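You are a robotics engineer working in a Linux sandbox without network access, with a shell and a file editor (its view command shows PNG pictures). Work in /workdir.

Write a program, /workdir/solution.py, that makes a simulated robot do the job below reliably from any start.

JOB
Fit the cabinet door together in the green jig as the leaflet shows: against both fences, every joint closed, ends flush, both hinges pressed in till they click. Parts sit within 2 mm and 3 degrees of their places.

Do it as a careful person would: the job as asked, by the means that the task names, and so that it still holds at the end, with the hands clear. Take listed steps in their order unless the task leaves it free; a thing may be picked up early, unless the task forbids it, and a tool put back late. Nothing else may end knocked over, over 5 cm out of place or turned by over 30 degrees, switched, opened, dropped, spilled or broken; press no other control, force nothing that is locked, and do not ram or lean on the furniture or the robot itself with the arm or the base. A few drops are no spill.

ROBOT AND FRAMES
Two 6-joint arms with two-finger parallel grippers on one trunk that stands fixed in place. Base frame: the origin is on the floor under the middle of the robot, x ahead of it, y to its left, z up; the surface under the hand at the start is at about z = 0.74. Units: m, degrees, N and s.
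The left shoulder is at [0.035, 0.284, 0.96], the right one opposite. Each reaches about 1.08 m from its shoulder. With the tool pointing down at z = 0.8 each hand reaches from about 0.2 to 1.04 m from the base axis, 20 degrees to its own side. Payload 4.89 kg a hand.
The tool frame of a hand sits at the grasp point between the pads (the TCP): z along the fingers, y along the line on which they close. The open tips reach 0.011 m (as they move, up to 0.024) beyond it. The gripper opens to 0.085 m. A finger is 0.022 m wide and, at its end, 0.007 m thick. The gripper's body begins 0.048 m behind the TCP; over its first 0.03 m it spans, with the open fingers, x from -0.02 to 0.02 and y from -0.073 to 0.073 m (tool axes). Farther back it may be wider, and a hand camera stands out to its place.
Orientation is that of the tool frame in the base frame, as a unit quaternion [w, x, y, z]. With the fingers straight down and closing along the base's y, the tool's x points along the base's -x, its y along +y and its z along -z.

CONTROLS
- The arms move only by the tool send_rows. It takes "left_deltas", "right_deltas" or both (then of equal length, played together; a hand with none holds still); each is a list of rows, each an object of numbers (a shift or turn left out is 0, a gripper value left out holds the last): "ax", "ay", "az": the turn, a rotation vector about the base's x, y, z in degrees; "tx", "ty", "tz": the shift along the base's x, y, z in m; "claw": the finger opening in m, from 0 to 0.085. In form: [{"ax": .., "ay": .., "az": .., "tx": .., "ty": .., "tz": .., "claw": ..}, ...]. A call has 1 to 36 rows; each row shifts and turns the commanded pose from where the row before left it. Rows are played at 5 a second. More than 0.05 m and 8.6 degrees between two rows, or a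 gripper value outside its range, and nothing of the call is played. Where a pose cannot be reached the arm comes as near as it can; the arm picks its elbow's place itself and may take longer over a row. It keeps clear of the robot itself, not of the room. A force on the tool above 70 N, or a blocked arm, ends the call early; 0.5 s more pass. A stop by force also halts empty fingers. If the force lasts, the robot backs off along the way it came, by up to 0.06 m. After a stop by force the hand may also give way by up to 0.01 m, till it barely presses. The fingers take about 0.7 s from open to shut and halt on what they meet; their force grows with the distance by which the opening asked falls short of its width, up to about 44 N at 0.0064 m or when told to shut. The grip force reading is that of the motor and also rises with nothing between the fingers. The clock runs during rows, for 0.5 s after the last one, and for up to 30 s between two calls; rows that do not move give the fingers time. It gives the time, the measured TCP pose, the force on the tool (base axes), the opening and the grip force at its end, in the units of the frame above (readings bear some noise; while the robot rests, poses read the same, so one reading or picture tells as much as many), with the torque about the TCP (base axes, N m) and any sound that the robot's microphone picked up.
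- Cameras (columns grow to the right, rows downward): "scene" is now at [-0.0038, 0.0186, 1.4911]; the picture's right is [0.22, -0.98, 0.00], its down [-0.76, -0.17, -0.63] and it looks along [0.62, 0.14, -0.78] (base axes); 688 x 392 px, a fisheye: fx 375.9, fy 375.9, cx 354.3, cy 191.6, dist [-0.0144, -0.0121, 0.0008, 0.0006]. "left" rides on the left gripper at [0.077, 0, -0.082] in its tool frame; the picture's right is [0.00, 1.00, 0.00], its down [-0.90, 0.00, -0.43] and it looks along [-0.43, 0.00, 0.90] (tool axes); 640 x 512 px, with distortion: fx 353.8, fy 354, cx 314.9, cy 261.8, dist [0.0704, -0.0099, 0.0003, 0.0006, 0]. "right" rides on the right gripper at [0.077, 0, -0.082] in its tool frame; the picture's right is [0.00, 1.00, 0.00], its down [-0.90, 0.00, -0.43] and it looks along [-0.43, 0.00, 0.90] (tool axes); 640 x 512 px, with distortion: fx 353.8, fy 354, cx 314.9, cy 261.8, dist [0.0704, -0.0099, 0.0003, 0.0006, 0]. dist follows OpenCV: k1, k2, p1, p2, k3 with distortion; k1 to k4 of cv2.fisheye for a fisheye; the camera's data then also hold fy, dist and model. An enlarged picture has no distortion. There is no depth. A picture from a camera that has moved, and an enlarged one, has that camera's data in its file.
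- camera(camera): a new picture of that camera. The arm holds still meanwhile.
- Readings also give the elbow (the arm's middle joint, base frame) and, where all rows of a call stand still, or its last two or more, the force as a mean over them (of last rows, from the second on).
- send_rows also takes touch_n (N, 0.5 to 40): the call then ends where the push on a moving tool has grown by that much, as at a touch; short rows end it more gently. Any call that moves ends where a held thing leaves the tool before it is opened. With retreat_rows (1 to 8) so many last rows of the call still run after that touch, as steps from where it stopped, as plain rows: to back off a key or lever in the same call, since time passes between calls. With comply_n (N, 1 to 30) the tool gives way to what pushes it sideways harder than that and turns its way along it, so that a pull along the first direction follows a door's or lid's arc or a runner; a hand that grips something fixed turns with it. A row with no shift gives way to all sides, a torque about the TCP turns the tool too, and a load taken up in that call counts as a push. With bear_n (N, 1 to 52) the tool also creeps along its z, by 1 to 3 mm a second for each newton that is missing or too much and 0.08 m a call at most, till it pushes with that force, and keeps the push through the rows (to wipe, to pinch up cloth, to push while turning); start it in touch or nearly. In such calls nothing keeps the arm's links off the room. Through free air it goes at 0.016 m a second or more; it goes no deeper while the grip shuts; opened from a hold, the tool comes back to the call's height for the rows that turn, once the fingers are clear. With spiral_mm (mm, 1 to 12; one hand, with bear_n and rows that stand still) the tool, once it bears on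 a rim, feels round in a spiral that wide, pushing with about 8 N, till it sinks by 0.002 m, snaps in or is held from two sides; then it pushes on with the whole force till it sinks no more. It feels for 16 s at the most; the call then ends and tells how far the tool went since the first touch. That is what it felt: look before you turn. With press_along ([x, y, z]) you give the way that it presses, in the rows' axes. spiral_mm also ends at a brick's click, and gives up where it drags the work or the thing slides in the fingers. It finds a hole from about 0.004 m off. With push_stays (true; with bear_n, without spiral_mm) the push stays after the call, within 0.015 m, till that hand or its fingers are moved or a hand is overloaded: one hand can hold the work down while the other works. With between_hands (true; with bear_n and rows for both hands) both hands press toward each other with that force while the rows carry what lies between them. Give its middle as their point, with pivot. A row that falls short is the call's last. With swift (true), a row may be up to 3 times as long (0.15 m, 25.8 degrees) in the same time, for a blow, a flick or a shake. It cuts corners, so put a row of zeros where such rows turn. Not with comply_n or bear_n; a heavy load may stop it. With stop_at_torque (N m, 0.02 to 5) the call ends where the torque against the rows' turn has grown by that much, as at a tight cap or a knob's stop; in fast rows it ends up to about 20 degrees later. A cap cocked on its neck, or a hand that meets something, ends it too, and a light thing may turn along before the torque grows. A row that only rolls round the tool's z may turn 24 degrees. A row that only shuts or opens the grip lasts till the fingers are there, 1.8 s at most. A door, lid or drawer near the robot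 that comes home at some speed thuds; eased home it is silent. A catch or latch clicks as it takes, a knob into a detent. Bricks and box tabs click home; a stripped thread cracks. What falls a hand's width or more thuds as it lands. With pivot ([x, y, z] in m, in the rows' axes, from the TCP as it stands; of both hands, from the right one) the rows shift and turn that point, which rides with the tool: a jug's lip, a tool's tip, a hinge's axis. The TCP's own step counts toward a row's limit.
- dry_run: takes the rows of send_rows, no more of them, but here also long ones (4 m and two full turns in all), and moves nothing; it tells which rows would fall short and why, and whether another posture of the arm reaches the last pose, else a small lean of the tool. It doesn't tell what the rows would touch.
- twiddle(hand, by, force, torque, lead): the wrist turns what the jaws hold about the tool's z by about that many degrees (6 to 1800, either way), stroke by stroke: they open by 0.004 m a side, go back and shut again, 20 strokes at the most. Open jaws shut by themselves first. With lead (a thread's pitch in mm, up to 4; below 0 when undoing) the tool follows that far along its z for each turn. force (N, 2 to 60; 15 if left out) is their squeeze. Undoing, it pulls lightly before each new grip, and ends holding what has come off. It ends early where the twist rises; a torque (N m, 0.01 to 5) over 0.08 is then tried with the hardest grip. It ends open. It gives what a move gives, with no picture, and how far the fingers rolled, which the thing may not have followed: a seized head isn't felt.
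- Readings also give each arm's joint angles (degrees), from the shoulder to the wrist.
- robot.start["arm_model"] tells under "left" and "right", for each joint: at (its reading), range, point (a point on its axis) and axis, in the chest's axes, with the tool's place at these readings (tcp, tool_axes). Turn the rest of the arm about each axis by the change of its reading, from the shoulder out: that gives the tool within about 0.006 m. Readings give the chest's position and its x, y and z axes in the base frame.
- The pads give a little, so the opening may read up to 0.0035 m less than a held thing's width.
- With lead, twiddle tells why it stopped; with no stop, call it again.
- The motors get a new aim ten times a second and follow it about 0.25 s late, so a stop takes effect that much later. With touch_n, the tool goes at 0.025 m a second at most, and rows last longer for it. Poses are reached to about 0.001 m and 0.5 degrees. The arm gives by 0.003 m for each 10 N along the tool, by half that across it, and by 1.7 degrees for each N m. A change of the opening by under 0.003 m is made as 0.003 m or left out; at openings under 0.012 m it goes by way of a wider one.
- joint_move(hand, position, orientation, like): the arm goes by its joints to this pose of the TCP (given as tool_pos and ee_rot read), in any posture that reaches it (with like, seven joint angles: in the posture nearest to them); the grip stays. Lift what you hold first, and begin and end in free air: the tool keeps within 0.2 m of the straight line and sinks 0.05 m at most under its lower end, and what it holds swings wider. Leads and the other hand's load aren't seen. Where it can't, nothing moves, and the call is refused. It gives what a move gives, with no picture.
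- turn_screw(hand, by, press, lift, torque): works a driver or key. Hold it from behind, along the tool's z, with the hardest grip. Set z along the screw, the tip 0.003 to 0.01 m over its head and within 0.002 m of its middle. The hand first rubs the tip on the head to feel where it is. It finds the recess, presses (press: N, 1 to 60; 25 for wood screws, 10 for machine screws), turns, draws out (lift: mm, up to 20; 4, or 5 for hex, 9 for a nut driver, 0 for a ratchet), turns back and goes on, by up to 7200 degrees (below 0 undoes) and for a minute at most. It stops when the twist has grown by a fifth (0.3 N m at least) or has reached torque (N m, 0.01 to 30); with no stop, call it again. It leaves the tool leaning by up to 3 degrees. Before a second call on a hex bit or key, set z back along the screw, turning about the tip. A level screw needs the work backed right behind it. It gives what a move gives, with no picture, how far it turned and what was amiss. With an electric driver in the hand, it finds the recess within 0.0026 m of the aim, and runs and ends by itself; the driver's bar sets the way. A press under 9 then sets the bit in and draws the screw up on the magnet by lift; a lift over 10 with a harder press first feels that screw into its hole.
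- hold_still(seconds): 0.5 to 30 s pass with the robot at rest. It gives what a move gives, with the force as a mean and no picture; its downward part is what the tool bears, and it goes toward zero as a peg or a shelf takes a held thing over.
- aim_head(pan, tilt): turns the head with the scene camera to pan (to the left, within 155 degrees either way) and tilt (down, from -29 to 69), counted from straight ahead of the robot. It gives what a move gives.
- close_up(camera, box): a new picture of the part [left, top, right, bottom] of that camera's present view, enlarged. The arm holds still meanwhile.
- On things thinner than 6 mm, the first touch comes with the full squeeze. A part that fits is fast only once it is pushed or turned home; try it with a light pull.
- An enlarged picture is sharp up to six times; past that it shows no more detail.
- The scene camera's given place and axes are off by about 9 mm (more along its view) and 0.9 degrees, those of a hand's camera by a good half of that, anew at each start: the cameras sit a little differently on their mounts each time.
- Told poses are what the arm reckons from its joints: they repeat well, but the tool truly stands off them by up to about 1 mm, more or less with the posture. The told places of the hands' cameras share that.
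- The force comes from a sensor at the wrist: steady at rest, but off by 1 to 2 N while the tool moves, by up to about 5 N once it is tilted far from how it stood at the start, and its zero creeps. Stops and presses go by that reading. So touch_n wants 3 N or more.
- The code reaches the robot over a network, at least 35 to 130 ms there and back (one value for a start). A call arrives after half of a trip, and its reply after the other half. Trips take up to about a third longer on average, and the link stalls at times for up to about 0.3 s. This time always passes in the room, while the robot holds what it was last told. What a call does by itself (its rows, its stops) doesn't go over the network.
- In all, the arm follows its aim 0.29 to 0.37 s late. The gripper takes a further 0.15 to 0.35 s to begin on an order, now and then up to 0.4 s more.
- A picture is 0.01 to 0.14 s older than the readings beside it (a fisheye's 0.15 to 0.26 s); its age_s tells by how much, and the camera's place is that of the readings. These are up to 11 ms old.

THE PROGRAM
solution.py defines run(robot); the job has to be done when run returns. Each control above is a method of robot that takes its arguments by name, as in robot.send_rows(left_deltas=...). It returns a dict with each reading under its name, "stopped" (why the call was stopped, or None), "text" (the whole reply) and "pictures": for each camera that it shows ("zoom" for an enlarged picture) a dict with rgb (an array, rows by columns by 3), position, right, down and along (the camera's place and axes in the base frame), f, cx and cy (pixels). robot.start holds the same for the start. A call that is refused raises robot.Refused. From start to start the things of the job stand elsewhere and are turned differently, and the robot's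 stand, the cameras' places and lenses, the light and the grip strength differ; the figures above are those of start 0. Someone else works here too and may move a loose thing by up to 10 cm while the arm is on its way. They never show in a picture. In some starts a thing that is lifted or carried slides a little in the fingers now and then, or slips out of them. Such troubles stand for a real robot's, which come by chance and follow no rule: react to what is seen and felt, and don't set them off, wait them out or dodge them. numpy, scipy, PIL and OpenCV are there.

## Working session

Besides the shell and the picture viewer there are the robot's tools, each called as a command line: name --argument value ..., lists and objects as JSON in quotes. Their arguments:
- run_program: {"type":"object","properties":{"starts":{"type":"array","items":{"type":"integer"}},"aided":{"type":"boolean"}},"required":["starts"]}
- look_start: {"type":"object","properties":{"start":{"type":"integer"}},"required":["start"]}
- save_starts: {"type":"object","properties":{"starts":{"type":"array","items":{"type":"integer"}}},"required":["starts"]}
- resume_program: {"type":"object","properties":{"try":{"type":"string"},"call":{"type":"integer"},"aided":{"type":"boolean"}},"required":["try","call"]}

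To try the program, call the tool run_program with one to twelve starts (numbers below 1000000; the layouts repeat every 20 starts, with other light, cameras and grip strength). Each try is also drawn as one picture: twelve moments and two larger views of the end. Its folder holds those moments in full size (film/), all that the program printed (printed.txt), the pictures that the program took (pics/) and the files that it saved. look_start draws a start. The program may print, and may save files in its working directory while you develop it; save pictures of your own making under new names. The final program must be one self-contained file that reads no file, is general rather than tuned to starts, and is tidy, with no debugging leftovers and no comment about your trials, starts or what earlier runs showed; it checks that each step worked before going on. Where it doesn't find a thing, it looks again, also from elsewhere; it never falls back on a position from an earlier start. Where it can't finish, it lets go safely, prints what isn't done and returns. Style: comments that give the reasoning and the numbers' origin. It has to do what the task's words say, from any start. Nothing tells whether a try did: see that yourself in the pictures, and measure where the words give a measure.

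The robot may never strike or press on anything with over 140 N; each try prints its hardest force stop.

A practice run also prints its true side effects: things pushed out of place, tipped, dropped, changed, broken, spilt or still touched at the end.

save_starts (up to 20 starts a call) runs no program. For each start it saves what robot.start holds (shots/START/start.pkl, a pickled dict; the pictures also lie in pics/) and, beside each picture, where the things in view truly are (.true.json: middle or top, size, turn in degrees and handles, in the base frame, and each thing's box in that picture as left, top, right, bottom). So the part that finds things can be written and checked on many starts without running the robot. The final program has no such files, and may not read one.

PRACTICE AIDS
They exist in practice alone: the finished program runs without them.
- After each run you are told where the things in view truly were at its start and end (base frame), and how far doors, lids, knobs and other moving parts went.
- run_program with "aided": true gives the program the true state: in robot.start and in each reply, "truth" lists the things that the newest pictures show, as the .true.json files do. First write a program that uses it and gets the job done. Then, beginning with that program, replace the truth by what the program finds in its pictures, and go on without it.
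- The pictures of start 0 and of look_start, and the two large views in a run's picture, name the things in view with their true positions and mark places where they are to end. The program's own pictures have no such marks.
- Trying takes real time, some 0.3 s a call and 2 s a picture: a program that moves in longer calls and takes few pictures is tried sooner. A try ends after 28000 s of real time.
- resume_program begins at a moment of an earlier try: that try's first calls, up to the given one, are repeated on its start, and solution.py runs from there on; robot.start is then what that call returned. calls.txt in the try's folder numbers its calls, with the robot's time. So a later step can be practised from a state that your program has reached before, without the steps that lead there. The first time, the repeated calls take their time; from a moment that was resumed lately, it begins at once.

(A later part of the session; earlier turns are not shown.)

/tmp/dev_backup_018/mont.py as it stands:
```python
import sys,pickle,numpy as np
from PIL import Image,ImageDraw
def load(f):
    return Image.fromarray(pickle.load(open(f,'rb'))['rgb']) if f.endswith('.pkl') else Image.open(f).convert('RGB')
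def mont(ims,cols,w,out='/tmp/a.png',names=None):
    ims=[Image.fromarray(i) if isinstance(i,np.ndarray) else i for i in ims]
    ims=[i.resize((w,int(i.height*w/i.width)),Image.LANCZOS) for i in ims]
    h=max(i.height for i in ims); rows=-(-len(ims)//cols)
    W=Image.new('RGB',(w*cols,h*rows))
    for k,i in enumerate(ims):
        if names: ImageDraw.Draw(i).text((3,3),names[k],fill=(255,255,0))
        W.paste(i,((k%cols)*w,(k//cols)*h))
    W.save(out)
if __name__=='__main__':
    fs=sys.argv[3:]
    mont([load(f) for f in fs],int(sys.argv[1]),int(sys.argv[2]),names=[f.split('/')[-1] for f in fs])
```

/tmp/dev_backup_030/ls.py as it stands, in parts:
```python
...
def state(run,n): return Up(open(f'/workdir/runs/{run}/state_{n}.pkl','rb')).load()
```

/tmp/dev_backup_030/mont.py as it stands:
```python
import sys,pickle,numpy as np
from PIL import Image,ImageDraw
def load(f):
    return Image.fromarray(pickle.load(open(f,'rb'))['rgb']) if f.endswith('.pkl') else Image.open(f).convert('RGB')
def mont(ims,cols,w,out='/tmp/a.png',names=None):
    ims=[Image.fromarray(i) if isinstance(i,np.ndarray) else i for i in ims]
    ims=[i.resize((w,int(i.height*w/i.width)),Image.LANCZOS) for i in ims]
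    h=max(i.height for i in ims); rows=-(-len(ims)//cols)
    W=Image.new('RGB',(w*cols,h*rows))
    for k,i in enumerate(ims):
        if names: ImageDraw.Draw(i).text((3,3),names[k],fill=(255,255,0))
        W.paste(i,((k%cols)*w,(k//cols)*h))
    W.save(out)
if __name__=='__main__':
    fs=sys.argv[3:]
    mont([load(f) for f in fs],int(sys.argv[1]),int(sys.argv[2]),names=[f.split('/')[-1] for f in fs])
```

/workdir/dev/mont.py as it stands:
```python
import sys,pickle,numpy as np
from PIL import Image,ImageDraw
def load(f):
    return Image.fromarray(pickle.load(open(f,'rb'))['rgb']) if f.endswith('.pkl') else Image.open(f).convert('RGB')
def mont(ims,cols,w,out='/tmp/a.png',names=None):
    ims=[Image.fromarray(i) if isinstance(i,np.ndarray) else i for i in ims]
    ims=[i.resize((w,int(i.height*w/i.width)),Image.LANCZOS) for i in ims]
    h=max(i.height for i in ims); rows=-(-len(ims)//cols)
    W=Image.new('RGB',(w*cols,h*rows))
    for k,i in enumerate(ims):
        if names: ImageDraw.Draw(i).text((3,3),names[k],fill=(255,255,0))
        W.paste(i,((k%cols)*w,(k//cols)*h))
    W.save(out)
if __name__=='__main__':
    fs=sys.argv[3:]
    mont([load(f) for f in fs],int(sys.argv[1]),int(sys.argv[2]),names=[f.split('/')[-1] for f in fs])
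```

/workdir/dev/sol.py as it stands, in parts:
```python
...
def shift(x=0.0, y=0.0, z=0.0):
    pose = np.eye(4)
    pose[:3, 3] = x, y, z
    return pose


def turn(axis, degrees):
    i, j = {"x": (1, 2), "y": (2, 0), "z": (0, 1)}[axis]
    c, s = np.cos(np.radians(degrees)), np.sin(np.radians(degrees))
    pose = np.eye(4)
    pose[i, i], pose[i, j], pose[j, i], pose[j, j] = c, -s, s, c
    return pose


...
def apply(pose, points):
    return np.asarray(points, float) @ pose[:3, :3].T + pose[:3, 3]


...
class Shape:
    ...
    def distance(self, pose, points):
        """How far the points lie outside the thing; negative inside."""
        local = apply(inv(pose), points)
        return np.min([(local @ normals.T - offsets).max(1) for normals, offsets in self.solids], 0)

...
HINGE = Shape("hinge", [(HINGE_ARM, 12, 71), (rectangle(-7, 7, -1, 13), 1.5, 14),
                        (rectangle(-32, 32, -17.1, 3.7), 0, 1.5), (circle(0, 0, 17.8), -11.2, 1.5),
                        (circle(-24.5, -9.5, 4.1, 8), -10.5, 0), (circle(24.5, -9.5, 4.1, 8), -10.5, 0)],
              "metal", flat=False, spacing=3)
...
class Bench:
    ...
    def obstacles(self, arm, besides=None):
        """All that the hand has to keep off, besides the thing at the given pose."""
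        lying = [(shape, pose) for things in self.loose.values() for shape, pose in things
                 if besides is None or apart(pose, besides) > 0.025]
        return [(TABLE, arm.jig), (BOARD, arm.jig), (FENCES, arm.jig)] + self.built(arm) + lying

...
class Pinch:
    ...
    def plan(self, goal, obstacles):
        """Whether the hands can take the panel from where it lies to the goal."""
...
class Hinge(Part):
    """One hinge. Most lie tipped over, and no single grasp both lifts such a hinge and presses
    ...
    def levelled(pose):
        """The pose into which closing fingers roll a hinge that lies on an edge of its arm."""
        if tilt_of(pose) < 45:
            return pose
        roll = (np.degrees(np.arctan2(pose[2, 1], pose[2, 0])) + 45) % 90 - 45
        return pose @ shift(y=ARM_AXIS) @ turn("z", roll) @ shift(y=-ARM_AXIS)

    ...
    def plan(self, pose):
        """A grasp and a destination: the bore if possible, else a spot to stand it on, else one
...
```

```bash
cd /workdir/dev; cat p5_wood.py; cat d_run.py
```

```text
# ---------------------------------------------------------------------------------------------
# Stiles and rails
# ---------------------------------------------------------------------------------------------

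class FrameMember(Part):
    """One stile or rail. `landing` is the offset from its place at which it can be lowered with
    the fingers clear of fences, pads and tongues."""

    # Fingertip heights over the part's underside. Carrying, only the thin tips reach below a
    # fence's top (12 mm); sliding, they pass over fences and panels (12.4 mm).
    CARRY_TIPS, SLIDE_TIPS = 6.5 * MM, 14 * MM

    def __init__(self, bench, name, shape, place, landing, to_fence):
        # Where a stop sets the place, the picture only has to confirm it. A turn may move the ends by 1 mm.
        tolerance = MM, MM if to_fence else 0.65 * MM, np.degrees(MM / shape.radius)
        super().__init__(bench, name, shape, place, tolerance, stops=(True, to_fence))
        self.landing = shift(*np.array(landing) * MM) @ place
        self.is_stile = shape in (BORED_STILE, PLAIN_STILE)
        self.family = PLAIN_STILE if self.is_stile else MIDDLE_RAIL
        self.width = shape.size[1]

    def advance(self):
        """Looks at the part and takes the next step with it. True once it sits in its place."""
        arm, pose = self.locate()
        if self.shape is MIDDLE_RAIL and pose[:3, 0] @ arm.jig[:3, 0] < 0:
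            pose = pose @ turn("z", 180)  # it fits either way round
        if self.sits(arm, pose):
            return True
        miss = (inv(arm.jig) @ pose - self.place)[:3, 3]
        askew = norm(turn_between(arm.jig @ self.place, pose))
        # Lengthwise it has a free lane on the board; across, pads and tongues are near.
        slack = (self.landing - self.place)[:2, 3] - 12 * MM - 0.06 * np.abs(self.place[:2, 0])
        if (miss[:2] > slack).all() and (miss[:2] < 5 * MM).all() and abs(miss[2]) < 3 * MM and askew < 8:
            self.slide_home(arm, pose)
        elif plan := self.plan_carry(arm, pose):
            self.carry(arm, pose, *plan)
        else:
            self.expected = self.bench.drag_clear(arm, self.shape, pose)
        return False

    # Finding it

    def locate(self):
        bench = self.bench
        if not self.is_stile and PANEL not in bench.loose:
            survey_rack(bench)  # the rails have to pass it
        spots = [(0.02, 0.3)] if self.is_stile else [(-0.07, -0.36), (0.13, -0.33)]
        if self.fell_at is not None:
            spots.insert(0, apply(inv(bench.left.jig), self.fell_at)[:2])
        elif self.expected is not None:
            arm = bench.nearest_arm(self.expected[:3, 3])
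            mark, pose = self.confirm(arm, self.close_look(arm, self.expected), self.expected, 0.02, range(-6, 7, 2))
            LOG('  confirm', round(mark, 2))
            if mark > 0.6:
                return arm, pose
            spots.insert(0, (inv(arm.jig) @ self.expected)[:2, 3])
        self.expected = None
        for arm, point, view in bench.overviews(spots, 0.42):
            yaws = range(0, 180, 2 if self.is_stile else 5)
            sightings = self.detect(arm, [view], self.family, point, 0.22, yaws, 14)
            LOG('  seen', np.array([m for m, p in sightings]))
            bench.loose[self.family] = [(self.family, pose) for mark, pose in sightings if mark > 0.62]
            found = [pose for mark, pose in sightings if mark > 0.5]
            if self.fell_at is not None and norm((self.fell_at - point)[:2]) < MM:
                found = [pose for pose in found if norm((pose[:3, 3] - point)[:2]) < 0.13]
            for rough in sorted(found, key=lambda pose: self.identify(view, pose) is None):
                pose = self.inspect(arm, view, rough)
                if pose is not None:
                    return arm, pose
            if self.fell_at is not None and norm(self.fell_at - point) < 0.25:
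                self.lay_flat(arm, view)
        raise Missing(self.name)

    def detect(self, arm, views, shape, centre, radius, yaws, count):
        """Sightings on the table or on the board; after a fall, also on top of the door."""
        def possible(pose):
            x, y, z = apply(inv(arm.jig), pose[:3, 3])
            off_board = max(abs(x + 0.005) - 0.14, abs(y) - 0.185)
            return ((off_board > -0.02 if z < -6 * MM else off_board < 0.02)
                    and all(apart(pose, place) > 0.015 for _, place in built))

        built = self.bench.built(arm)
        levels = [-BOARD_HEIGHT, 0] + [THICKNESS] * (self.fell_at is not None)
        return detect(views, shape, [shift(z=arm.jig[2, 3] + level) for level in levels], centre, radius, yaws, built,
                      count, possible)

    def close_look(self, arm, pose):
        top = apply(pose, [0, 0, THICKNESS])
        if self.is_stile:
            # Seen from this high, both ends show past the fingers however the hand is turned.
            return self.bench.look(arm, top, 0.34)
        return self.bench.look(arm, top, 0.26, size=0.2)

    def identify(self, view, pose):
        """The pose with the groove on its -y side if this is the kind of part wanted, else None."""
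        poses = [pose, pose @ turn("z", 180)]
        if self.is_stile:
            marks = []
            for option in poses:
                places, strengths = support([view], BORED_STILE, option)
                rims = strengths[(np.abs(places[:, :2]) < [0.15, 0.026]).all(1)]
                marks.append(rims.mean() if len(rims) else 0.0)
            LOG('  bores', np.array(marks))
            return poses[int(np.argmax(marks))] if (max(marks) > 0.5) == (self.shape is BORED_STILE) else None
        grooved = rail_grooves(view, pose)
        LOG('  grooves', grooved)
        if grooved is None or sum(grooved) != (2 if self.shape is MIDDLE_RAIL else 1):
            return None
        return poses[0] if grooved[0] else poses[1]

    def inspect(self, arm, overview, rough):
        view = self.close_look(arm, rough)
        built = self.bench.built(arm)
        # Together the two pictures tell its level; the near one alone places it more exactly.
        sightings = self.detect(arm, [overview, view], self.family, rough[:3, 3], 0.025, yaw_of(rough) + np.arange(-6, 7, 2), 3)
        pose = fit([view], self.family, sightings[0][1] if sightings else rough, others=built)
        mark = belief([view], self.family, pose, built)
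        LOG('  inspect', pose[:3, 3] * 1e3, round(yaw_of(pose), 1), round(mark, 2))
        if self.fell_at is not None or mark < 0.7:
            # It may lie propped on something, and only more pictures give its height and slope.
            views = [view] + self.bench.stereo(arm, pose[:3, 3], 0.3)
            slanted = [fit(views, self.family, nudged(pose, [0, 0, z, *pitch * pose[:3, 1]]), ANY_WAY,
                           reaches=np.array([8, 6, 4, 3, 2, 2]) * MM)
                       for z in (0, -0.01, 0.01) for pitch in (0, -7, 7)]
            mark, slanted = likeliest(views, self.family, slanted, built)
            # Within the errors of that measurement, the level rest is the more exact answer.
            pose = pose if tilt_of(slanted) < 1.7 and apart(slanted, pose) < 4 * MM else slanted
            LOG('  slanted', round(mark, 2), TRUE(pose, self.shape.name, self.shape.middle * [0, 0, 0] + [0, 0, .0095]))
        pose = self.identify(view, pose) if mark > 0.55 else None
        if pose is not None and self.shape is PLAIN_STILE:
            # From above both edges of this stile look alike, so each is looked at from its side.
            bands = [banding(self.bench.look(arm, apply(pose, [0, side * 0.028, 0.01]), 0.29,
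                                             -side * 0.8 * pose[:3, 1] - [0, 0, 1], size=0.14), pose, side)
                     for side in (-1, 1)]
            LOG('  bands', np.array(bands))
            if max(bands) < 1.8 * min(bands):
                return None
            pose = pose if bands[0] > bands[1] else pose @ turn("z", 180)
        return pose

    # Moving it

    def grasps(self, tips):
        """Grasps across the part in its own frame, the most upright and central ones first."""
        alongs = (0, -0.02, 0.02, -0.04, 0.04) if self.is_stile else (0, -0.015, 0.015, -0.03, 0.03)
        options = itertools.product(alongs, range(-40, 41, 10), (0, -6, 6, -12, 12))
        for cost, along, lean, roll in sorted((np.abs(option) @ (700, 1, 5), *option) for option in options):
            yield cost, [at_tips([along, 0, tips], self.width - 2 * MM, yaw, lean, roll) for yaw in (0, 180)]

    def workable(self, arm, tool, opening, obstacles, margin):
        return (arm.reaches(tool) and arm.reaches(shift(z=0.035) @ tool)
                and clearance(tool, opening, obstacles) > margin)

    def plan_carry(self, arm, pose):
        """A grasp and a destination for it: the landing spot, or, where this arm cannot get the
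        part there, the free strip along the jig's front, which both arms reach; else None."""
        bench = self.bench
        around, at_jig = bench.obstacles(arm, pose), [(FENCES, arm.jig)] + bench.built(arm)
        landings = [self.landing] + [self.landing @ turn("z", 180)] * (self.shape is MIDDLE_RAIL)
        relays = [shift(-0.112, -0.012) @ turn("z", yaw) for yaw in (yaw_of(self.place) if self.is_stile else 90,
                                                                    -90, 90)]
        for limit, goals in ((30, landings), (30, relays), (200, landings), (200, relays)):
            if goals is relays and apart(arm.jig @ relays[0], pose) < 0.02:
                continue
            for cost, pair in self.grasps(self.CARRY_TIPS):
                plans = [(grasp, arm.jig @ goal) for grasp in pair
                         if cost <= limit and self.workable(arm, pose @ grasp, self.width + 10 * MM, around, 2 * MM)
                         for goal in goals
                         if self.workable(arm, arm.jig @ goal @ grasp, self.width + 4 * MM, at_jig, 0.0)]
                if plans:
                    LOG('  plan', cost, goals is relays)
                    return min(plans, key=lambda plan: arm.rolling(pose @ plan[0], plan[1] @ plan[0]))
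        return None

    def carry(self, arm, pose, grasp, goal):
        bench = self.bench
        self.expected = pose
        arm.travel(shift(z=0.035) @ pose @ grasp, bench.safe_height(arm), claw=self.width + 10 * MM)
        # A last look from between the fingers: someone may have moved it meanwhile.
        view = arm.view()
        seen = fit([view], self.shape, pose, others=bench.built(arm))
        LOG('  last look', (seen - pose)[:3, 3] * 1e3, round(belief([view], self.shape, seen, bench.built(arm)), 2))
        if belief([view], self.shape, seen, bench.built(arm)) < 0.6:
            raise Trouble(f"the {self.name} is no longer where it was")
        self.take(arm, seen @ grasp, squeeze=8 * MM)
        grasp = inv(seen) @ arm.pose
        bench.pick_up(arm, seen, grasp[2, 3])
        way = [seen, goal]
        if self.is_stile:
            # A stile is turned over the jig's left half, away from leaflet, rack and hinges.
            places = [apply(inv(arm.jig), end[:3, 3]).clip([-0.1, 0.02, -1], [0, 0.18, 1]) for end in way]
            way[1:1] = [shift(*apply(arm.jig, place) - end[:3, 3]) @ end for place, end in zip(places, way)]
        level = max(bench.clear_level(arm, way, 0.05 if self.is_stile else self.shape.radius), seen[2, 3] + 0.015)
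        LOG('  level', round(level - bench.table(arm), 3))
        above = shift(z=0.022) @ goal @ grasp
        arm.move(*(arm.raised(part @ grasp, level + grasp[2, 3]) for part in way), above, pace=STEADY)
        LOG(arm.view() and TRUE(arm.pose @ inv(grasp), self.shape.name, (0, 0, .0095)))
        arm.settle(above)
        arm.feel([0, 0, -0.028], 4, step=3 * MM)
        LOG('  down', (arm.pose - goal @ grasp)[:3, 3] * 1e3)
        self.expected, self.fell_at = goal, None
        bench.let_go(arm, self.width + 4 * MM)

    def lay_flat(self, arm, view):
        """If the part has fallen on its narrow side, tips it over with a fingertip."""
        bench = self.bench
        shape = STILE_ON_EDGE if self.is_stile else RAIL_ON_EDGE
        mark, pose = next(iter(self.detect(arm, [view], shape, self.fell_at, 0.14, range(0, 180, 3), 6)), (0, None))
        LOG('  on edge', round(mark, 2), pose is not None and (pose[:3, 3], yaw_of(pose)))
        if mark < 0.5:
            return
        sides = sorted((pose, pose @ turn("z", 180)),
                       key=lambda side: -bench.room(arm, self.family, side @ shift(y=0.04), pose))
        if self.shape is BORED_STILE:
            # The face that is pushed comes to lie on top, so it has to be the one with the bores.
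            face = sides[0] @ shift(0, THICKNESS / 2, self.width / 2) @ turn("x", 90)
            if self.identify(bench.look(arm, face[:3, 3], 0.32, DOWN - 0.8 * face[:3, 2]), face) is None:
                sides.reverse()
        for yaw in (0, 180):
            start, end = (sides[0] @ at_tips([0, y, self.width - 8 * MM], 0.0, yaw) for y in (-0.026, 0.012))
            if arm.slides(start, end):
                arm.travel(shift(z=0.03) @ start, bench.safe_height(arm), claw=0.0)
                arm.move(start, end, pace=GENTLE)
                raise Trouble(f"the {self.name} stood on its edge")

    def take(self, arm, tool, squeeze):
        if arm.move(tool, pace=GENTLE, touch_n=6):
            raise Trouble(f"something is in the way of the fingers at the {self.name}")
        arm.settle(tool)
        arm.grip(self.width - squeeze)
        LOG('  took', arm.opening, arm.force, (arm.pose - tool)[:3, 3] * 1e3)
        # The pads give by less than half of the squeeze; empty fingers go all the way.
        if not -0.6 * squeeze < arm.opening - self.width < 3 * MM:
            raise Trouble(f"the fingers missed the {self.name}")

    def slide_home(self, arm, pose):
        """Holds the part by its top lip and slides it sideways, then towards the long fence."""
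        bench = self.bench
        goal = self.aim(arm, pose)
        at_jig = [(FENCES, arm.jig)] + [thing for thing in bench.built(arm) if thing[0] is not PANEL]
        # Once the rails are in, a stile can only be taken beside the panels.
        alongs = (0, 0.06, -0.06, 0.045, -0.045, 0.075, -0.075) if self.is_stile else (0, 0.03, -0.03)
        yaws = sorted((0, 180), key=lambda yaw: arm.rolling(*(part @ pointing_down(yaw) for part in (pose, goal))))
        grasps = [at_tips([along, 0, self.SLIDE_TIPS], self.width - MM, yaw, lean)
                  for lean in (0, 10, -10, 20, -20) for along in alongs for yaw in yaws]
        grasp = next((grasp for grasp in grasps if arm.slides(pose @ grasp, goal @ grasp)
                      and all(self.workable(arm, part @ grasp, self.width + 8 * MM, at_jig, MM)
                              for part in (pose, goal))), None)
        if grasp is None:
            raise Trouble(f"the {self.name}'s place is out of reach")
        self.expected, self.fell_at = pose, None
        arm.travel(shift(z=0.012) @ pose @ grasp, bench.safe_height(arm), claw=self.width + 8 * MM)
        self.take(arm, pose @ grasp, squeeze=4 * MM)
        # Aiming a millimetre too low presses the part flat on the board with some 2 N.
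        arm.send([{"tz": -1.2 * MM}])
        ahead, left = arm.jig[:3, 0], arm.jig[:3, 1]

        def lacking(direction):
            return ((goal @ grasp)[:3, 3] - arm.pose[:3, 3]) @ direction

        def reached():
            return shift(*-sum(way * max(lacking(way), 0) for way in (ahead, left))) @ arm.jig @ self.place

        arm.send([{"az": float(turn_between(arm.pose, goal @ grasp)[2])}])
        arm.feel(left * (lacking(left) + 4 * MM * self.stops[1]), 12, step=4 * MM)
        LOG('  sideways', round(lacking(left) * 1e3, 1), arm.force)
        if lacking(left) > 2 * MM:
            self.expected = reached()
            raise Trouble(f"the {self.name} caught on its way sideways")
        # Aiming 6 mm too far presses with some 15 N; a joint that has resisted gets twice that.
        firmness = 2 if self.slides > 2 and (goal - pose)[:3, 3] @ ahead > 1.5 * MM else 1
        arm.feel(ahead * (lacking(ahead) + 6 * MM * firmness), 18 * firmness, step=4 * MM)
        LOG('  ahead', round(lacking(ahead) * 1e3, 1), round(lacking(left) * 1e3, 1), arm.force)
        self.expected = reached()
        if norm(arm.force) > 7:
            arm.relax()
        bench.let_go(arm, self.width + 8 * MM)


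import pickle,time,os
np.set_printoptions(precision=2,suppress=True,linewidth=170)
STATE={}
def LOG(*a):
    with open('log.txt','a') as f: print(f"[{STATE['r'].n} {STATE['r'].clock:.0f}s]",*a,file=f)
class Spy:
    def __init__(s,r): s.r=r; s.n=0; s.clock=r.start['clock']; s.start=r.start; s.Refused=r.Refused; s.truth=None
    def __getattr__(s,k):
        f=getattr(s.r,k)
        def g(**kw):
            o=f(**kw); s.n+=1; s.clock=o.get('clock',s.clock)
            if o.get('stopped') and 'as was asked' not in o['stopped']: LOG('STOPPED',o['stopped'])
            for key in o:
                if key not in s.start and 'mean force' not in key and 'joints allow' not in key and key not in('taken','truth') and not key.startswith('stopped in') and 'times; it' not in key and 'stops so far' not in key: LOG('KEY',key,o[key])
            if o.get('truth') and o.get('pictures'): s.truth=o['truth']
            return o
        return g
_view=Arm.view
def view(self,*a,**k):
    v=_view(self,*a,**k); r=STATE['r']
    cv2.imwrite(f'v{r.n:03d}.png',v.rgb[...,::-1])
    d={k:x for k,x in v.__dict__.items() if k not in('rgb','slopes','clear')}
    STATE.setdefault('views',{})[r.n]=dict(view=d,hand=self.name,opening=self.opening,jig=self.jig,truth=r.truth)
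    pickle.dump(STATE['views'],open('views.pkl','wb'))
    return v
Arm.view=view
class Pk(pickle.Pickler):
    def persistent_id(s,o):
        if isinstance(o,Spy): return 'robot'
        if isinstance(o,Shape): return [k for k,v in globals().items() if v is o][0]
        if isinstance(o,type) and globals().get(o.__name__) is o and o.__module__==Shape.__module__: return o.__name__
class Up(pickle.Unpickler):
    def persistent_load(s,p): return STATE['r'] if p=='robot' else globals()[p]
def SAVE(bench,part):
    r=STATE['r']; LOG('--',part.name)
    if not os.path.exists('start.pkl'): pickle.dump(r.start,open('start.pkl','wb'))
    with open(f'state_{r.n}.pkl','wb') as f: Pk(f).dump((bench,STATE['steps']))
def LOAD():
    t,n=open('/workdir/dev/resume.txt').read().split(); r=STATE['r']; r.n=int(n)
    r.start=pickle.load(open(f'/workdir/runs/{t}/start.pkl','rb'))
    return Up(open(f'/workdir/runs/{t}/state_{n}.pkl','rb')).load()
def run(robot):
    robot=STATE['r']=Spy(robot); t0=time.time()
    if robot.clock>0: bench,steps=LOAD()
    else:
      bench=Bench(robot); bench.find_jig()
      for a in (bench.left,bench.right): LOG(a.name,a.jig[:3,3]*1e3,round(yaw_of(a.jig),2),a.mount[:3,3]*1e3)
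      steps=leaflet(bench)
      if os.path.exists('/workdir/dev/only.txt'): steps=[steps[int(i)] for i in open('/workdir/dev/only.txt').read().split()]
      else: steps=with_checks(steps)
    STATE['steps']=steps; STATE['bench']=bench
    if os.path.exists('/workdir/dev/hook.py'): exec(open('/workdir/dev/hook.py').read(),globals())
    try:
        while steps: complete(bench,steps[0]); last=steps.pop(0)
    except (Trouble,SystemExit) as e: LOG('GAVE UP',e); print(e)
    else: LOG('DONE'); bench.look(bench.left,bench.left.jig[:3,3],.34,yaw=0); SAVE(bench,last)
    bench.withdraw()
def TRUE(pose,name='press-in hinge',c=(0,.0015,.03)):
    c=apply(pose,c); T=[t for t in STATE['r'].truth or [] if t['name']==name.replace('panel','door panel')]; s=f"at {c*1e3} yaw {yaw_of(pose):.1f} tilt {tilt_of(pose):.1f}"
    if not T: return s
    t=min(T,key=lambda t:norm(c-t['centre'])); return s+f" err {(c-t['centre'])*1e3} true yaw {t['yaw']} tilt {t.get('tilt')}"
```

```bash
cd /workdir/dev; ls ../runs/031_start9/v57*.png ../runs/031_start9/v58*.png; python3 mont.py 3 640 ../runs/031_start9/v576.png ../runs/031_start9/v586.png ../runs/031_start9/v588.png ../runs/031_start9/v493.png ../runs/031_start9/v556.png ../runs/031_start9/v562.png; cat lv.py ls.py ed.py
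```

```text
../runs/031_start9/v576.png
../runs/031_start9/v578.png
../runs/031_start9/v580.png
../runs/031_start9/v582.png
../runs/031_start9/v584.png
../runs/031_start9/v586.png
../runs/031_start9/v588.png
import pickle,cv2,numpy as np,sol
from sol import *
sol.LOG=lambda *a: print(*a)
np.set_printoptions(precision=2,suppress=True,linewidth=170)
def load(run,n):
    V=pickle.load(open(f'/workdir/runs/{run}/views.pkl','rb'))[n]
    v=View.__new__(View); v.__dict__.update(V['view']); v.rgb=cv2.imread(f'/workdir/runs/{run}/v{n:03d}.png')[...,::-1].copy(); v.slopes={}; v.clear=v._mask_fingers(V['opening']); v.info=V
    return v
class Fake:
    def __init__(s,start=0): s.start=pickle.load(open(f'/workdir/shots/{start}/start.pkl','rb'))
def bench(start=0,jig=None):
    b=Bench(Fake(start)); b.left.jig=b.right.jig=jig; return b
def draw(v,items,scale=1):
    im=cv2.resize(v.rgb,None,fx=scale,fy=scale)[...,::-1].copy()
    for k,(shape,pose) in enumerate(items):
        for p in v.project(v.outline(shape,pose)[0]): cv2.circle(im,tuple(int(x) for x in (p+.5)*scale),1,[(0,255,0),(0,0,255),(255,0,0),(0,255,255)][k%4],-1)
    return im
def hinge_truth(v,near):
    t=min((t for t in v.info['truth'] if t['name']=='press-in hinge'),key=lambda t:norm(np.array(t['centre'])-near))
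    return shift(*t['centre'])@turn('z',t['yaw'])@turn('x',t['tilt'])@shift(0,-.0015,-.03)
def grid(ims,cols,w=520):
    ims=[cv2.resize(i,(w,w*4//5),interpolation=cv2.INTER_AREA) for i in ims]; ims+=[ims[0]*0]*(-len(ims)%cols)
    cv2.imwrite('/tmp/a.png',np.vstack([np.hstack(ims[i:i+cols]) for i in range(0,len(ims),cols)]))
sol.TRUE=lambda *a: ''
import pickle,sol,lv
from lv import *
class Up(pickle.Unpickler):
    def persistent_load(s,p): return None if p=='robot' else getattr(sol,p)
def state(run,n): return Up(open(f'/workdir/runs/{run}/state_{n}.pkl','rb')).load()
def sub(f,*pairs):
    s=open(f).read()
    for a,b in zip(pairs[::2],pairs[1::2]):
        assert s.count(a)==1,(f,s.count(a),a)
        s=s.replace(a,b)
    open(f,'w').write(s)
def between(f,a,b,new):
    s=open(f).read(); assert s.count(a)==1,(f,s.count(a),a); i=s.index(a); j=len(s) if b is None else s.index(b,i+1)
    open(f,'w').write(s[:i]+new+s[j:])
```

View /tmp/a.png

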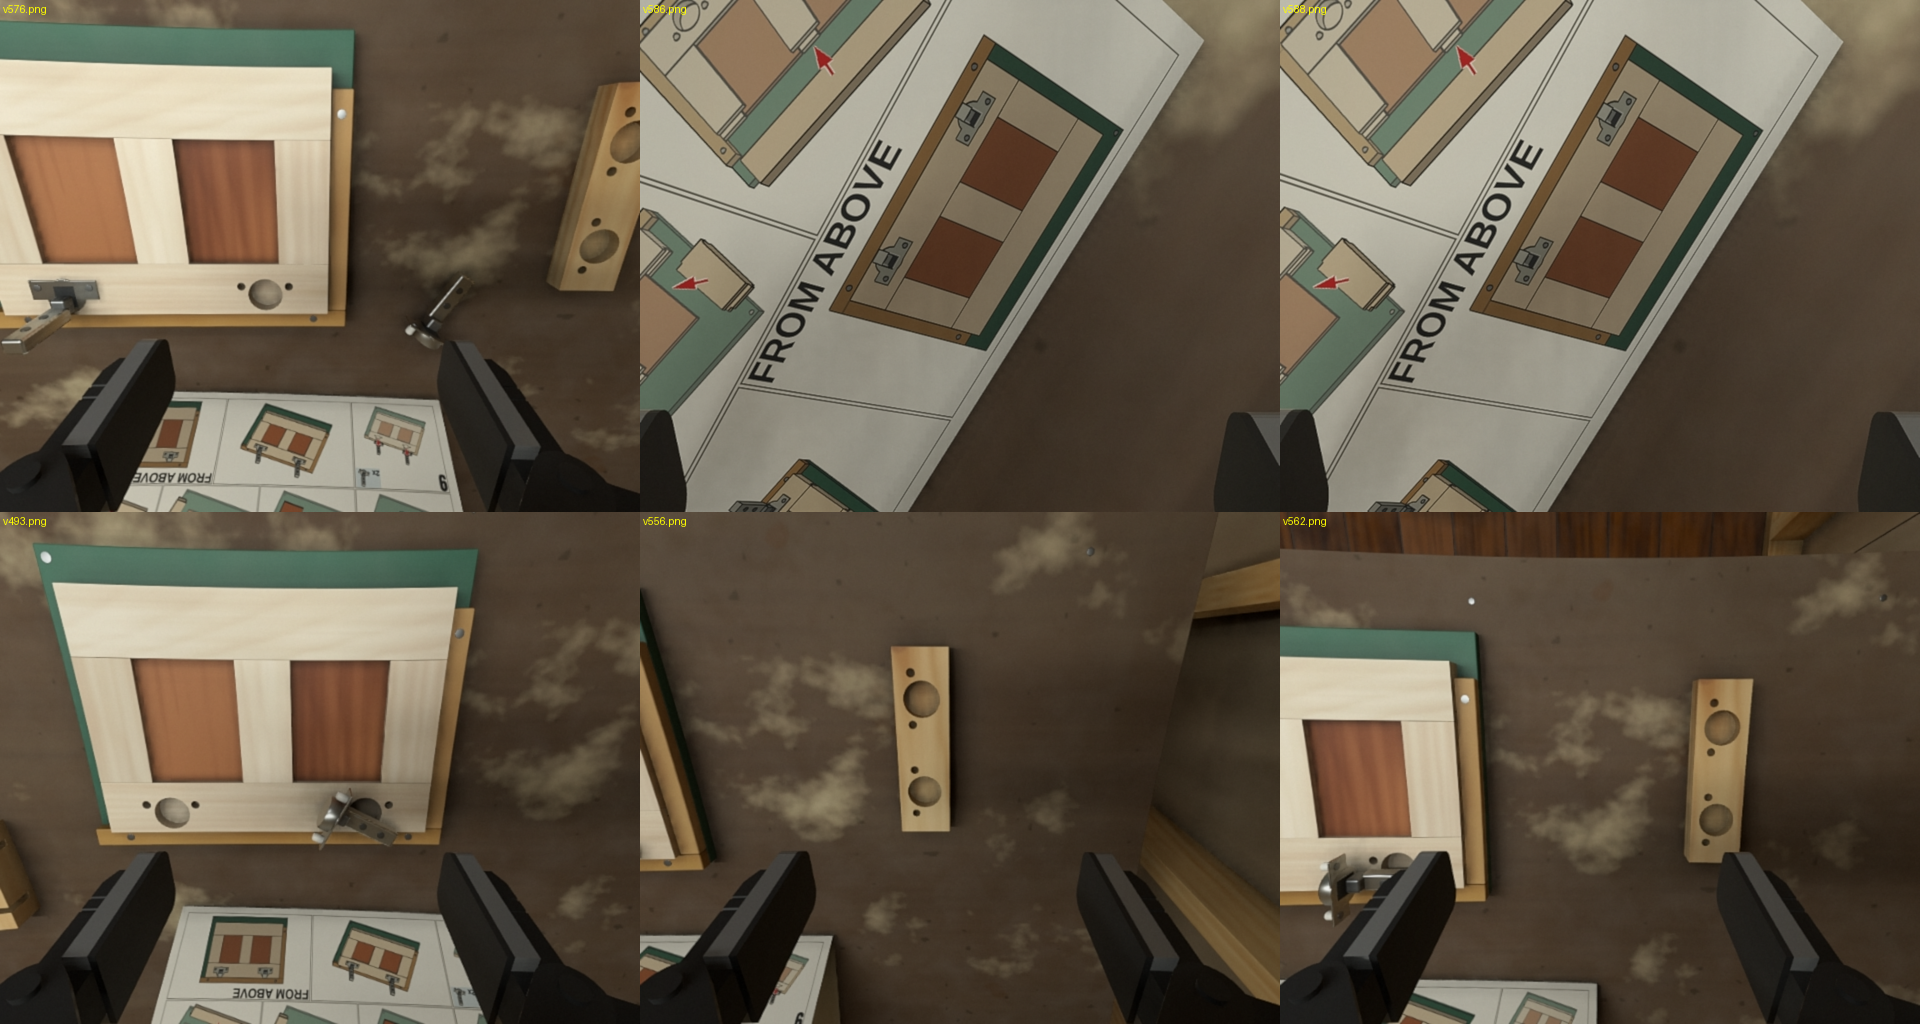

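```bash
cd /workdir/dev; cat > t10.py <<'EOF'
import sys,time
from ls import *
sol.LOG=lambda *a: None
run,n=sys.argv[1],int(sys.argv[2])
bench,steps=state(run,n); h=steps[0]; print(h.name, bench.left.jig[:3,3])
bench.loose.pop(HINGE,None)
rng=np.random.default_rng(0); jig=bench.left.jig; res=[]
while len(res)<70:
    x,y=rng.uniform(-.18,.19),rng.uniform(-.3,.42)
    tilt,roll=Hinge.RESTS[rng.choice([0,0,0,1,2,3,4,5,6,7])]
    pose=turn('z',rng.uniform(0,360))@turn('x',tilt)@turn('z',roll)@shift(*-HINGE.middle)
    pose=jig@shift(x,y,.1)@pose
    obs=bench.obstacles(bench.left)
    while min(s.distance(p,apply(pose,HINGE.skeleton)).min() for s,p in obs)>.0005: pose=shift(z=-.001)@pose
    out=[]
    for arm in (bench.left,bench.right):
        h.arm=arm; t=time.time(); p=h.plan(h.levelled(pose)); out.append(p is not None)
        if p: break
    res.append(any(out))
    if not out[0]: print(round(x,2),round(y,2),round(apply(pose,HINGE.skeleton)[:,2].min()-jig[2,3],3),tilt,roll,'dir',pose[:2,2].round(1),out,round(time.time()-t,1))
print(np.mean(res))
EOF
ls ../runs/031_start3/state_*.pkl | tr '\n' ' ' | sed 's/..\/runs\/031_start3\///g'; grep -n "\-\- second hinge" ../runs/031_start3/log.txt | head -1; timeout 500 python3 t10.py 031_start9 553
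```

```text
state_107.pkl state_110.pkl state_133.pkl state_148.pkl state_151.pkl state_167.pkl state_176.pkl state_179.pkl state_191.pkl state_212.pkl state_226.pkl state_229.pkl state_246.pkl state_258.pkl state_261.pkl state_276.pkl state_288.pkl state_291.pkl state_293.pkl state_295.pkl state_297.pkl state_299.pkl state_301.pkl state_318.pkl state_344.pkl state_356.pkl state_359.pkl state_378.pkl state_401.pkl state_42.pkl state_427.pkl state_445.pkl state_461.pkl state_475.pkl state_495.pkl state_521.pkl state_53.pkl state_536.pkl state_539.pkl state_541.pkl state_543.pkl state_545.pkl state_547.pkl state_560.pkl state_575.pkl state_77.pkl state_92.pkl 252:[427 741s] -- second hinge
second hinge [0.83 0.1  0.75]
0.07 0.17 0.019 108 90 dir [0.6 0.7] [False, False] 0.4
0.03 -0.08 0.018 108 -90 dir [ 0.9 -0.3] [False, False] 0.4
0.17 -0.04 0.004 90 145 dir [ 0.6 -0.8] [False, False] 0.4
0.18 -0.29 0.022 109.5 0 dir [-0.1 -0.9] [False, True] 0.6
0.17 -0.19 -0.012 108 90 dir [-0.2 -0.9] [False, True] 0.7
0.09 0.14 0.018 108 -90 dir [ 0.2 -0.9] [False, False] 0.4
0.09 -0.29 0.021 109.5 0 dir [-0.1  0.9] [False, True] 0.5
0.16 -0.25 -0.012 90 -145 dir [-0.8 -0.5] [False, False] 0.7
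0.15 -0.14 0.017 109.5 0 dir [0.9 0.2] [False, False] 0.4
0.12 -0.0 0.018 108 90 dir [ 0.1 -0.9] [False, False] 0.4
0.14 -0.26 0.022 108 -90 dir [0.6 0.7] [False, False] 0.4
0.15 0.07 0.008 90 145 dir [-0. -1.] [False, False] 0.4
0.1 0.32 -0.012 108 -90 dir [ 1. -0.] [False, False] 0.4
-0.13 -0.25 -0.012 90 -145 dir [ 0.4 -0.9] [False, True] 1.2
0.14 0.16 0.019 108 -90 dir [ 0.8 -0.5] [False, False] 0.4
0.8428571428571429grep: warning: stray \ before -
```

```bash
cd /workdir/dev; tail -40 ../runs/031_start16/log.txt | cut -c1-200; grep "panel.*miss" ../runs/031_start16/log.txt | cut -c1-200
```

```text
[472 879s]   inspect [0.43 0.43 0.43 0.4  0.42] [107, 90, 107, 109, 108] 0.23
[476 888s]   inspect [0.76 0.51 0.46 0.48 0.45] [92, 93, 108, 110, 90] 0.24
[476 888s] second hinge at [766.79 326.67 758.48] yaw 131.2 tilt 91.6 err [-0.21 -0.33 -1.52] true yaw 131.0 tilt 90
[476 888s]   plan 0 37 55 165
[478 896s]   last look 0.74
[482 904s]   took 0.0181 [ 0.  -1.   0.4]
[485 914s]   down [ 0.5  -0.53  0.49]
[487 917s] -- second hinge
[492 926s]   inspect [0.7  0.46 0.3  0.29 0.31] [1, 0, 1, 0, 2] 0.21
[492 926s] second hinge at [684.72 317.2  782.04] yaw 165.5 tilt 0.7 err [-0.28 -0.8   0.04] true yaw 165.0 tilt 0
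[494 931s]   last look 0.67
[496 936s]   took 0.0181 [-0.2 -0.4  0.9]
[499 942s]   in hand [-0.1  -0.51  0.68 -0.17 -0.82 -0.01] 0.72 bore [0.67 0.23] 0.96
[505 953s]   sank 9.3 rim 3.0 [  0.33   0.14 -12.31   0.11   0.23  -0.34]
[511 964s] KEY heard snap
[511 964s]   pressed [-0.2  -0.55  0.03] [-6.3  0.2 24.5] snap
[512 965s] STOPPED stopped in row 4 (left hand): the held thing left the tool; the commanded pose is now the measured one
[513 967s] -- bored stile
[516 972s]   confirm 0.96
[516 972s] bored stile left miss [0. 0. 0.] -0.01 at [811.93  49.   761.57] yaw -90.0 tilt 0.0 err [-0.07 -1.    0.57] true yaw -90.0 tilt 0
[516 972s] -- first end rail
[518 975s]   confirm 0.98
[518 975s] first end rail left miss [ 0.  0. -0.] 0.01 at [724.63 189.27 761.57] yaw -0.0 tilt 0.0 err [-0.37 -0.73  0.57] true yaw -90.0 tilt 0
[518 975s] -- middle rail
[520 977s]   confirm 0.98
[520 977s] middle rail left miss [0.   0.53 0.  ] 0.01 at [724.57  49.49 761.57] yaw -0.0 tilt 0.0 err [-0.43 -0.51  0.57] true yaw -90.0 tilt 180
[520 977s] -- second end rail
[522 979s]   confirm 0.97
[522 979s] second end rail left miss [-0.   -0.26 -0.6 ] 0.02 at [724.51 -91.3  760.97] yaw 180.0 tilt 0.0 err [-0.49 -0.3  -0.03] true yaw 90.0 tilt 0
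[522 979s] -- plain stile
[524 982s]   confirm 0.97
[524 982s] plain stile left miss [0. 0. 0.] -0.03 at [637.66  49.2  761.57] yaw 90.0 tilt 0.0 err [-0.34 -0.8   0.57] true yaw -90.0 tilt 0
[524 982s] -- first panel
[530 992s]   dragged [-0.8  -0.35 -0.24] [-3.1 -0.3  5.8]
[535 999s]   dragged [ 0.9   0.14 -0.04] [1.6 0.9 3.8]
[536 1000s] -- second panel
[540 1008s]   dragged [-1.24 -0.45 -0.24] [-2.9  0.3  6.1]
[547 1018s]   dragged [ 0.36 -0.16  0.06] [ 1.1 -0.8  3.4]
[548 1020s] DONE
[551 1025s] -- second panel
[144 243s] first panel right miss [  40.79 -346.     42.6 ] 52.37 at [ 768.08 -228.04  800.47] yaw 67.4 tilt 90.0 err [ 0.08 -0.04 -0.53] true yaw 0.0 tilt 90
[160 271s] first panel right miss [  14.71 -180.73    6.54] 29.0 at [738.91 -61.63 767.39] yaw 29.1 tilt 6.0 err [-0.09 -0.63 -0.61] true yaw -61.0 tilt 7
[182 320s] first panel right miss [-12.45 -34.31  -0.92] 0.08 at [712.07  84.47 759.93] yaw 0.1 tilt 6.4 err [ 0.07 -0.53 -1.07] true yaw -90.0 tilt 6
[194 342s] first panel right miss [ 0.1   0.21 -0.  ] 0.14 at [724.62 119.32 760.87] yaw 0.1 tilt 0.0 err [-0.38 -0.68 -0.13] true yaw -90.0 tilt 0
[247 434s] second panel right miss [ 105.71 -232.83   42.6 ] 52.55 at [ 832.99 -254.86  800.47] yaw 67.6 tilt 90.0 err [-0.01 -0.86 -0.53] true yaw -23.0 tilt 90
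[263 463s] second panel right miss [-27.21 -35.02  -0.13] -10.92 at [697.29 -56.17 760.72] yaw -10.9 tilt 5.0 err [-0.71 -1.17 -0.28] true yaw -101.0 tilt 5
[273 484s] second panel right miss [ 0.29  0.15 -0.  ] 0.02 at [724.8  -20.73 760.87] yaw 0.0 tilt 0.0 err [-0.2  -0.73 -0.13] true yaw -90.0 tilt 0
[332 587s] first panel left miss [-0.31  0.   -0.6 ] 0.03 at [724.29 118.96 760.87] yaw 0.0 tilt 0.0 err [-0.71 -1.04 -0.13] true yaw -90.0 tilt 0
[336 590s] second panel left miss [ 0.94 -0.   -0.6 ] 0.3 at [725.48 -21.04 760.87] yaw 0.3 tilt 0.0 err [-0.52 -3.04 -0.13] true yaw -90.0 tilt 0
```

```bash
cd /workdir/dev; sed -n '/^\[273 /,/^\[338 /p' ../runs/031_start16/log.txt | cut -c1-170; python3 mont.py 2 900 ../runs/031_start16/v332.png ../runs/031_start16/v336.png
```

```text
[273 484s]   on pad 0.98
[273 484s] second panel right miss [ 0.29  0.15 -0.  ] 0.02 at [724.8  -20.73 760.87] yaw 0.0 tilt 0.0 err [-0.2  -0.73 -0.13] true yaw -90.0 tilt 0
[273 484s] -- second end rail
[275 487s]   seen [0.75 0.41 0.34 0.15]
[275 487s]   grooves [np.False_, np.True_]
[277 490s]   inspect [ 618.24 -412.74  739.47] 153.0 0.8
[277 490s]   grooves [np.False_, np.True_]
[277 490s] second end rail right miss [-106.25 -321.86  -12.  ] 153.03 at [ 618.24 -412.74  748.97] yaw -27.0 tilt 0.0 err [-0.76 -0.74 -0.03] true yaw -117.0 tilt 0
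[277 490s]   plan 0 False
[279 493s]   last look [ 0.04 -0.02 -0.  ] 0.92
[283 501s]   took 0.05 [ 0.8 -0.4 -0.1] [-0.08 -0.23  0.31]
[283 501s]   level 0.046
[286 511s] at [ 638.78 -104.94  782.47] yaw 180.0 tilt 0.3 err [-1.22  0.06 -0.53] true yaw 90.0 tilt 0
[289 516s]   down [ 0.74  0.03 -0.3 ]
[291 520s] -- second end rail
[294 524s]   confirm 0.81
[294 524s] second end rail right miss [-85.09 -13.08  -0.  ] -0.36 at [ 639.41 -103.97  760.97] yaw 179.6 tilt 0.0 err [-0.59 -0.97 -0.03] true yaw 90.0 tilt 0
[299 533s]   took 0.05 [ 1.4 -0.2  0.2] [-0.11  0.67 -0.61]
[302 536s]   sideways 0.7 [ 0.6 -1.4  1.8]
[303 542s]   ahead -0.6 0.6 [-14.   -2.3   2.8]
[306 546s] -- second end rail
[309 550s]   confirm 0.85
[309 550s] second end rail right miss [ 0.   -1.45 -0.  ] -0.05 at [724.98 -92.34 760.97] yaw 179.9 tilt 0.0 err [-0.02 -0.34 -0.03] true yaw 90.0 tilt 0
[314 559s]   took 0.05 [ 0.5 -0.4 -0.5] [0.72 0.24 0.49]
[317 562s]   sideways 0.4 [ 0.3 -1.6  3.1]
[318 563s]   ahead -2.0 0.1 [-12.2  -3.4   5.2]
[321 567s] -- second end rail
[324 571s]   confirm 0.84
[324 571s] second end rail right miss [ 0.   -0.64 -0.  ] 0.04 at [724.57 -91.53 760.97] yaw -180.0 tilt 0.0 err [-0.43 -0.53 -0.03] true yaw 90.0 tilt 0
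[324 571s] -- bored stile
[328 582s]   confirm 0.96
[328 582s] bored stile left miss [0. 0. 0.] -0.02 at [812.12  48.97 761.57] yaw -90.0 tilt 0.0 err [ 0.12 -1.03  0.57] true yaw -90.0 tilt 0
[328 582s] -- first end rail
[330 585s]   confirm 0.89
[330 585s] first end rail left miss [ 0.  0. -0.] 0.03 at [724.88 189.48 761.57] yaw 0.0 tilt 0.0 err [-0.12 -0.52  0.57] true yaw -90.0 tilt 0
[330 585s] -- first panel
[332 587s]   on pad 0.98
[332 587s] first panel left miss [-0.31  0.   -0.6 ] 0.03 at [724.29 118.96 760.87] yaw 0.0 tilt 0.0 err [-0.71 -1.04 -0.13] true yaw -90.0 tilt 0
[332 587s] -- middle rail
[334 589s]   confirm 0.93
[334 589s] middle rail left miss [ 0.    0.75 -0.6 ] 0.4 at [724.7   49.71 760.97] yaw 0.4 tilt 0.0 err [-0.3  -0.29 -0.03] true yaw -90.0 tilt 180
[334 589s] -- second panel
[336 590s]   on pad 0.95
[336 590s] second panel left miss [ 0.94 -0.   -0.6 ] 0.3 at [725.48 -21.04 760.87] yaw 0.3 tilt 0.0 err [-0.52 -3.04 -0.13] true yaw -90.0 tilt 0
[336 590s] -- plain stile
[338 594s]   seen [0.97 0.55]
```

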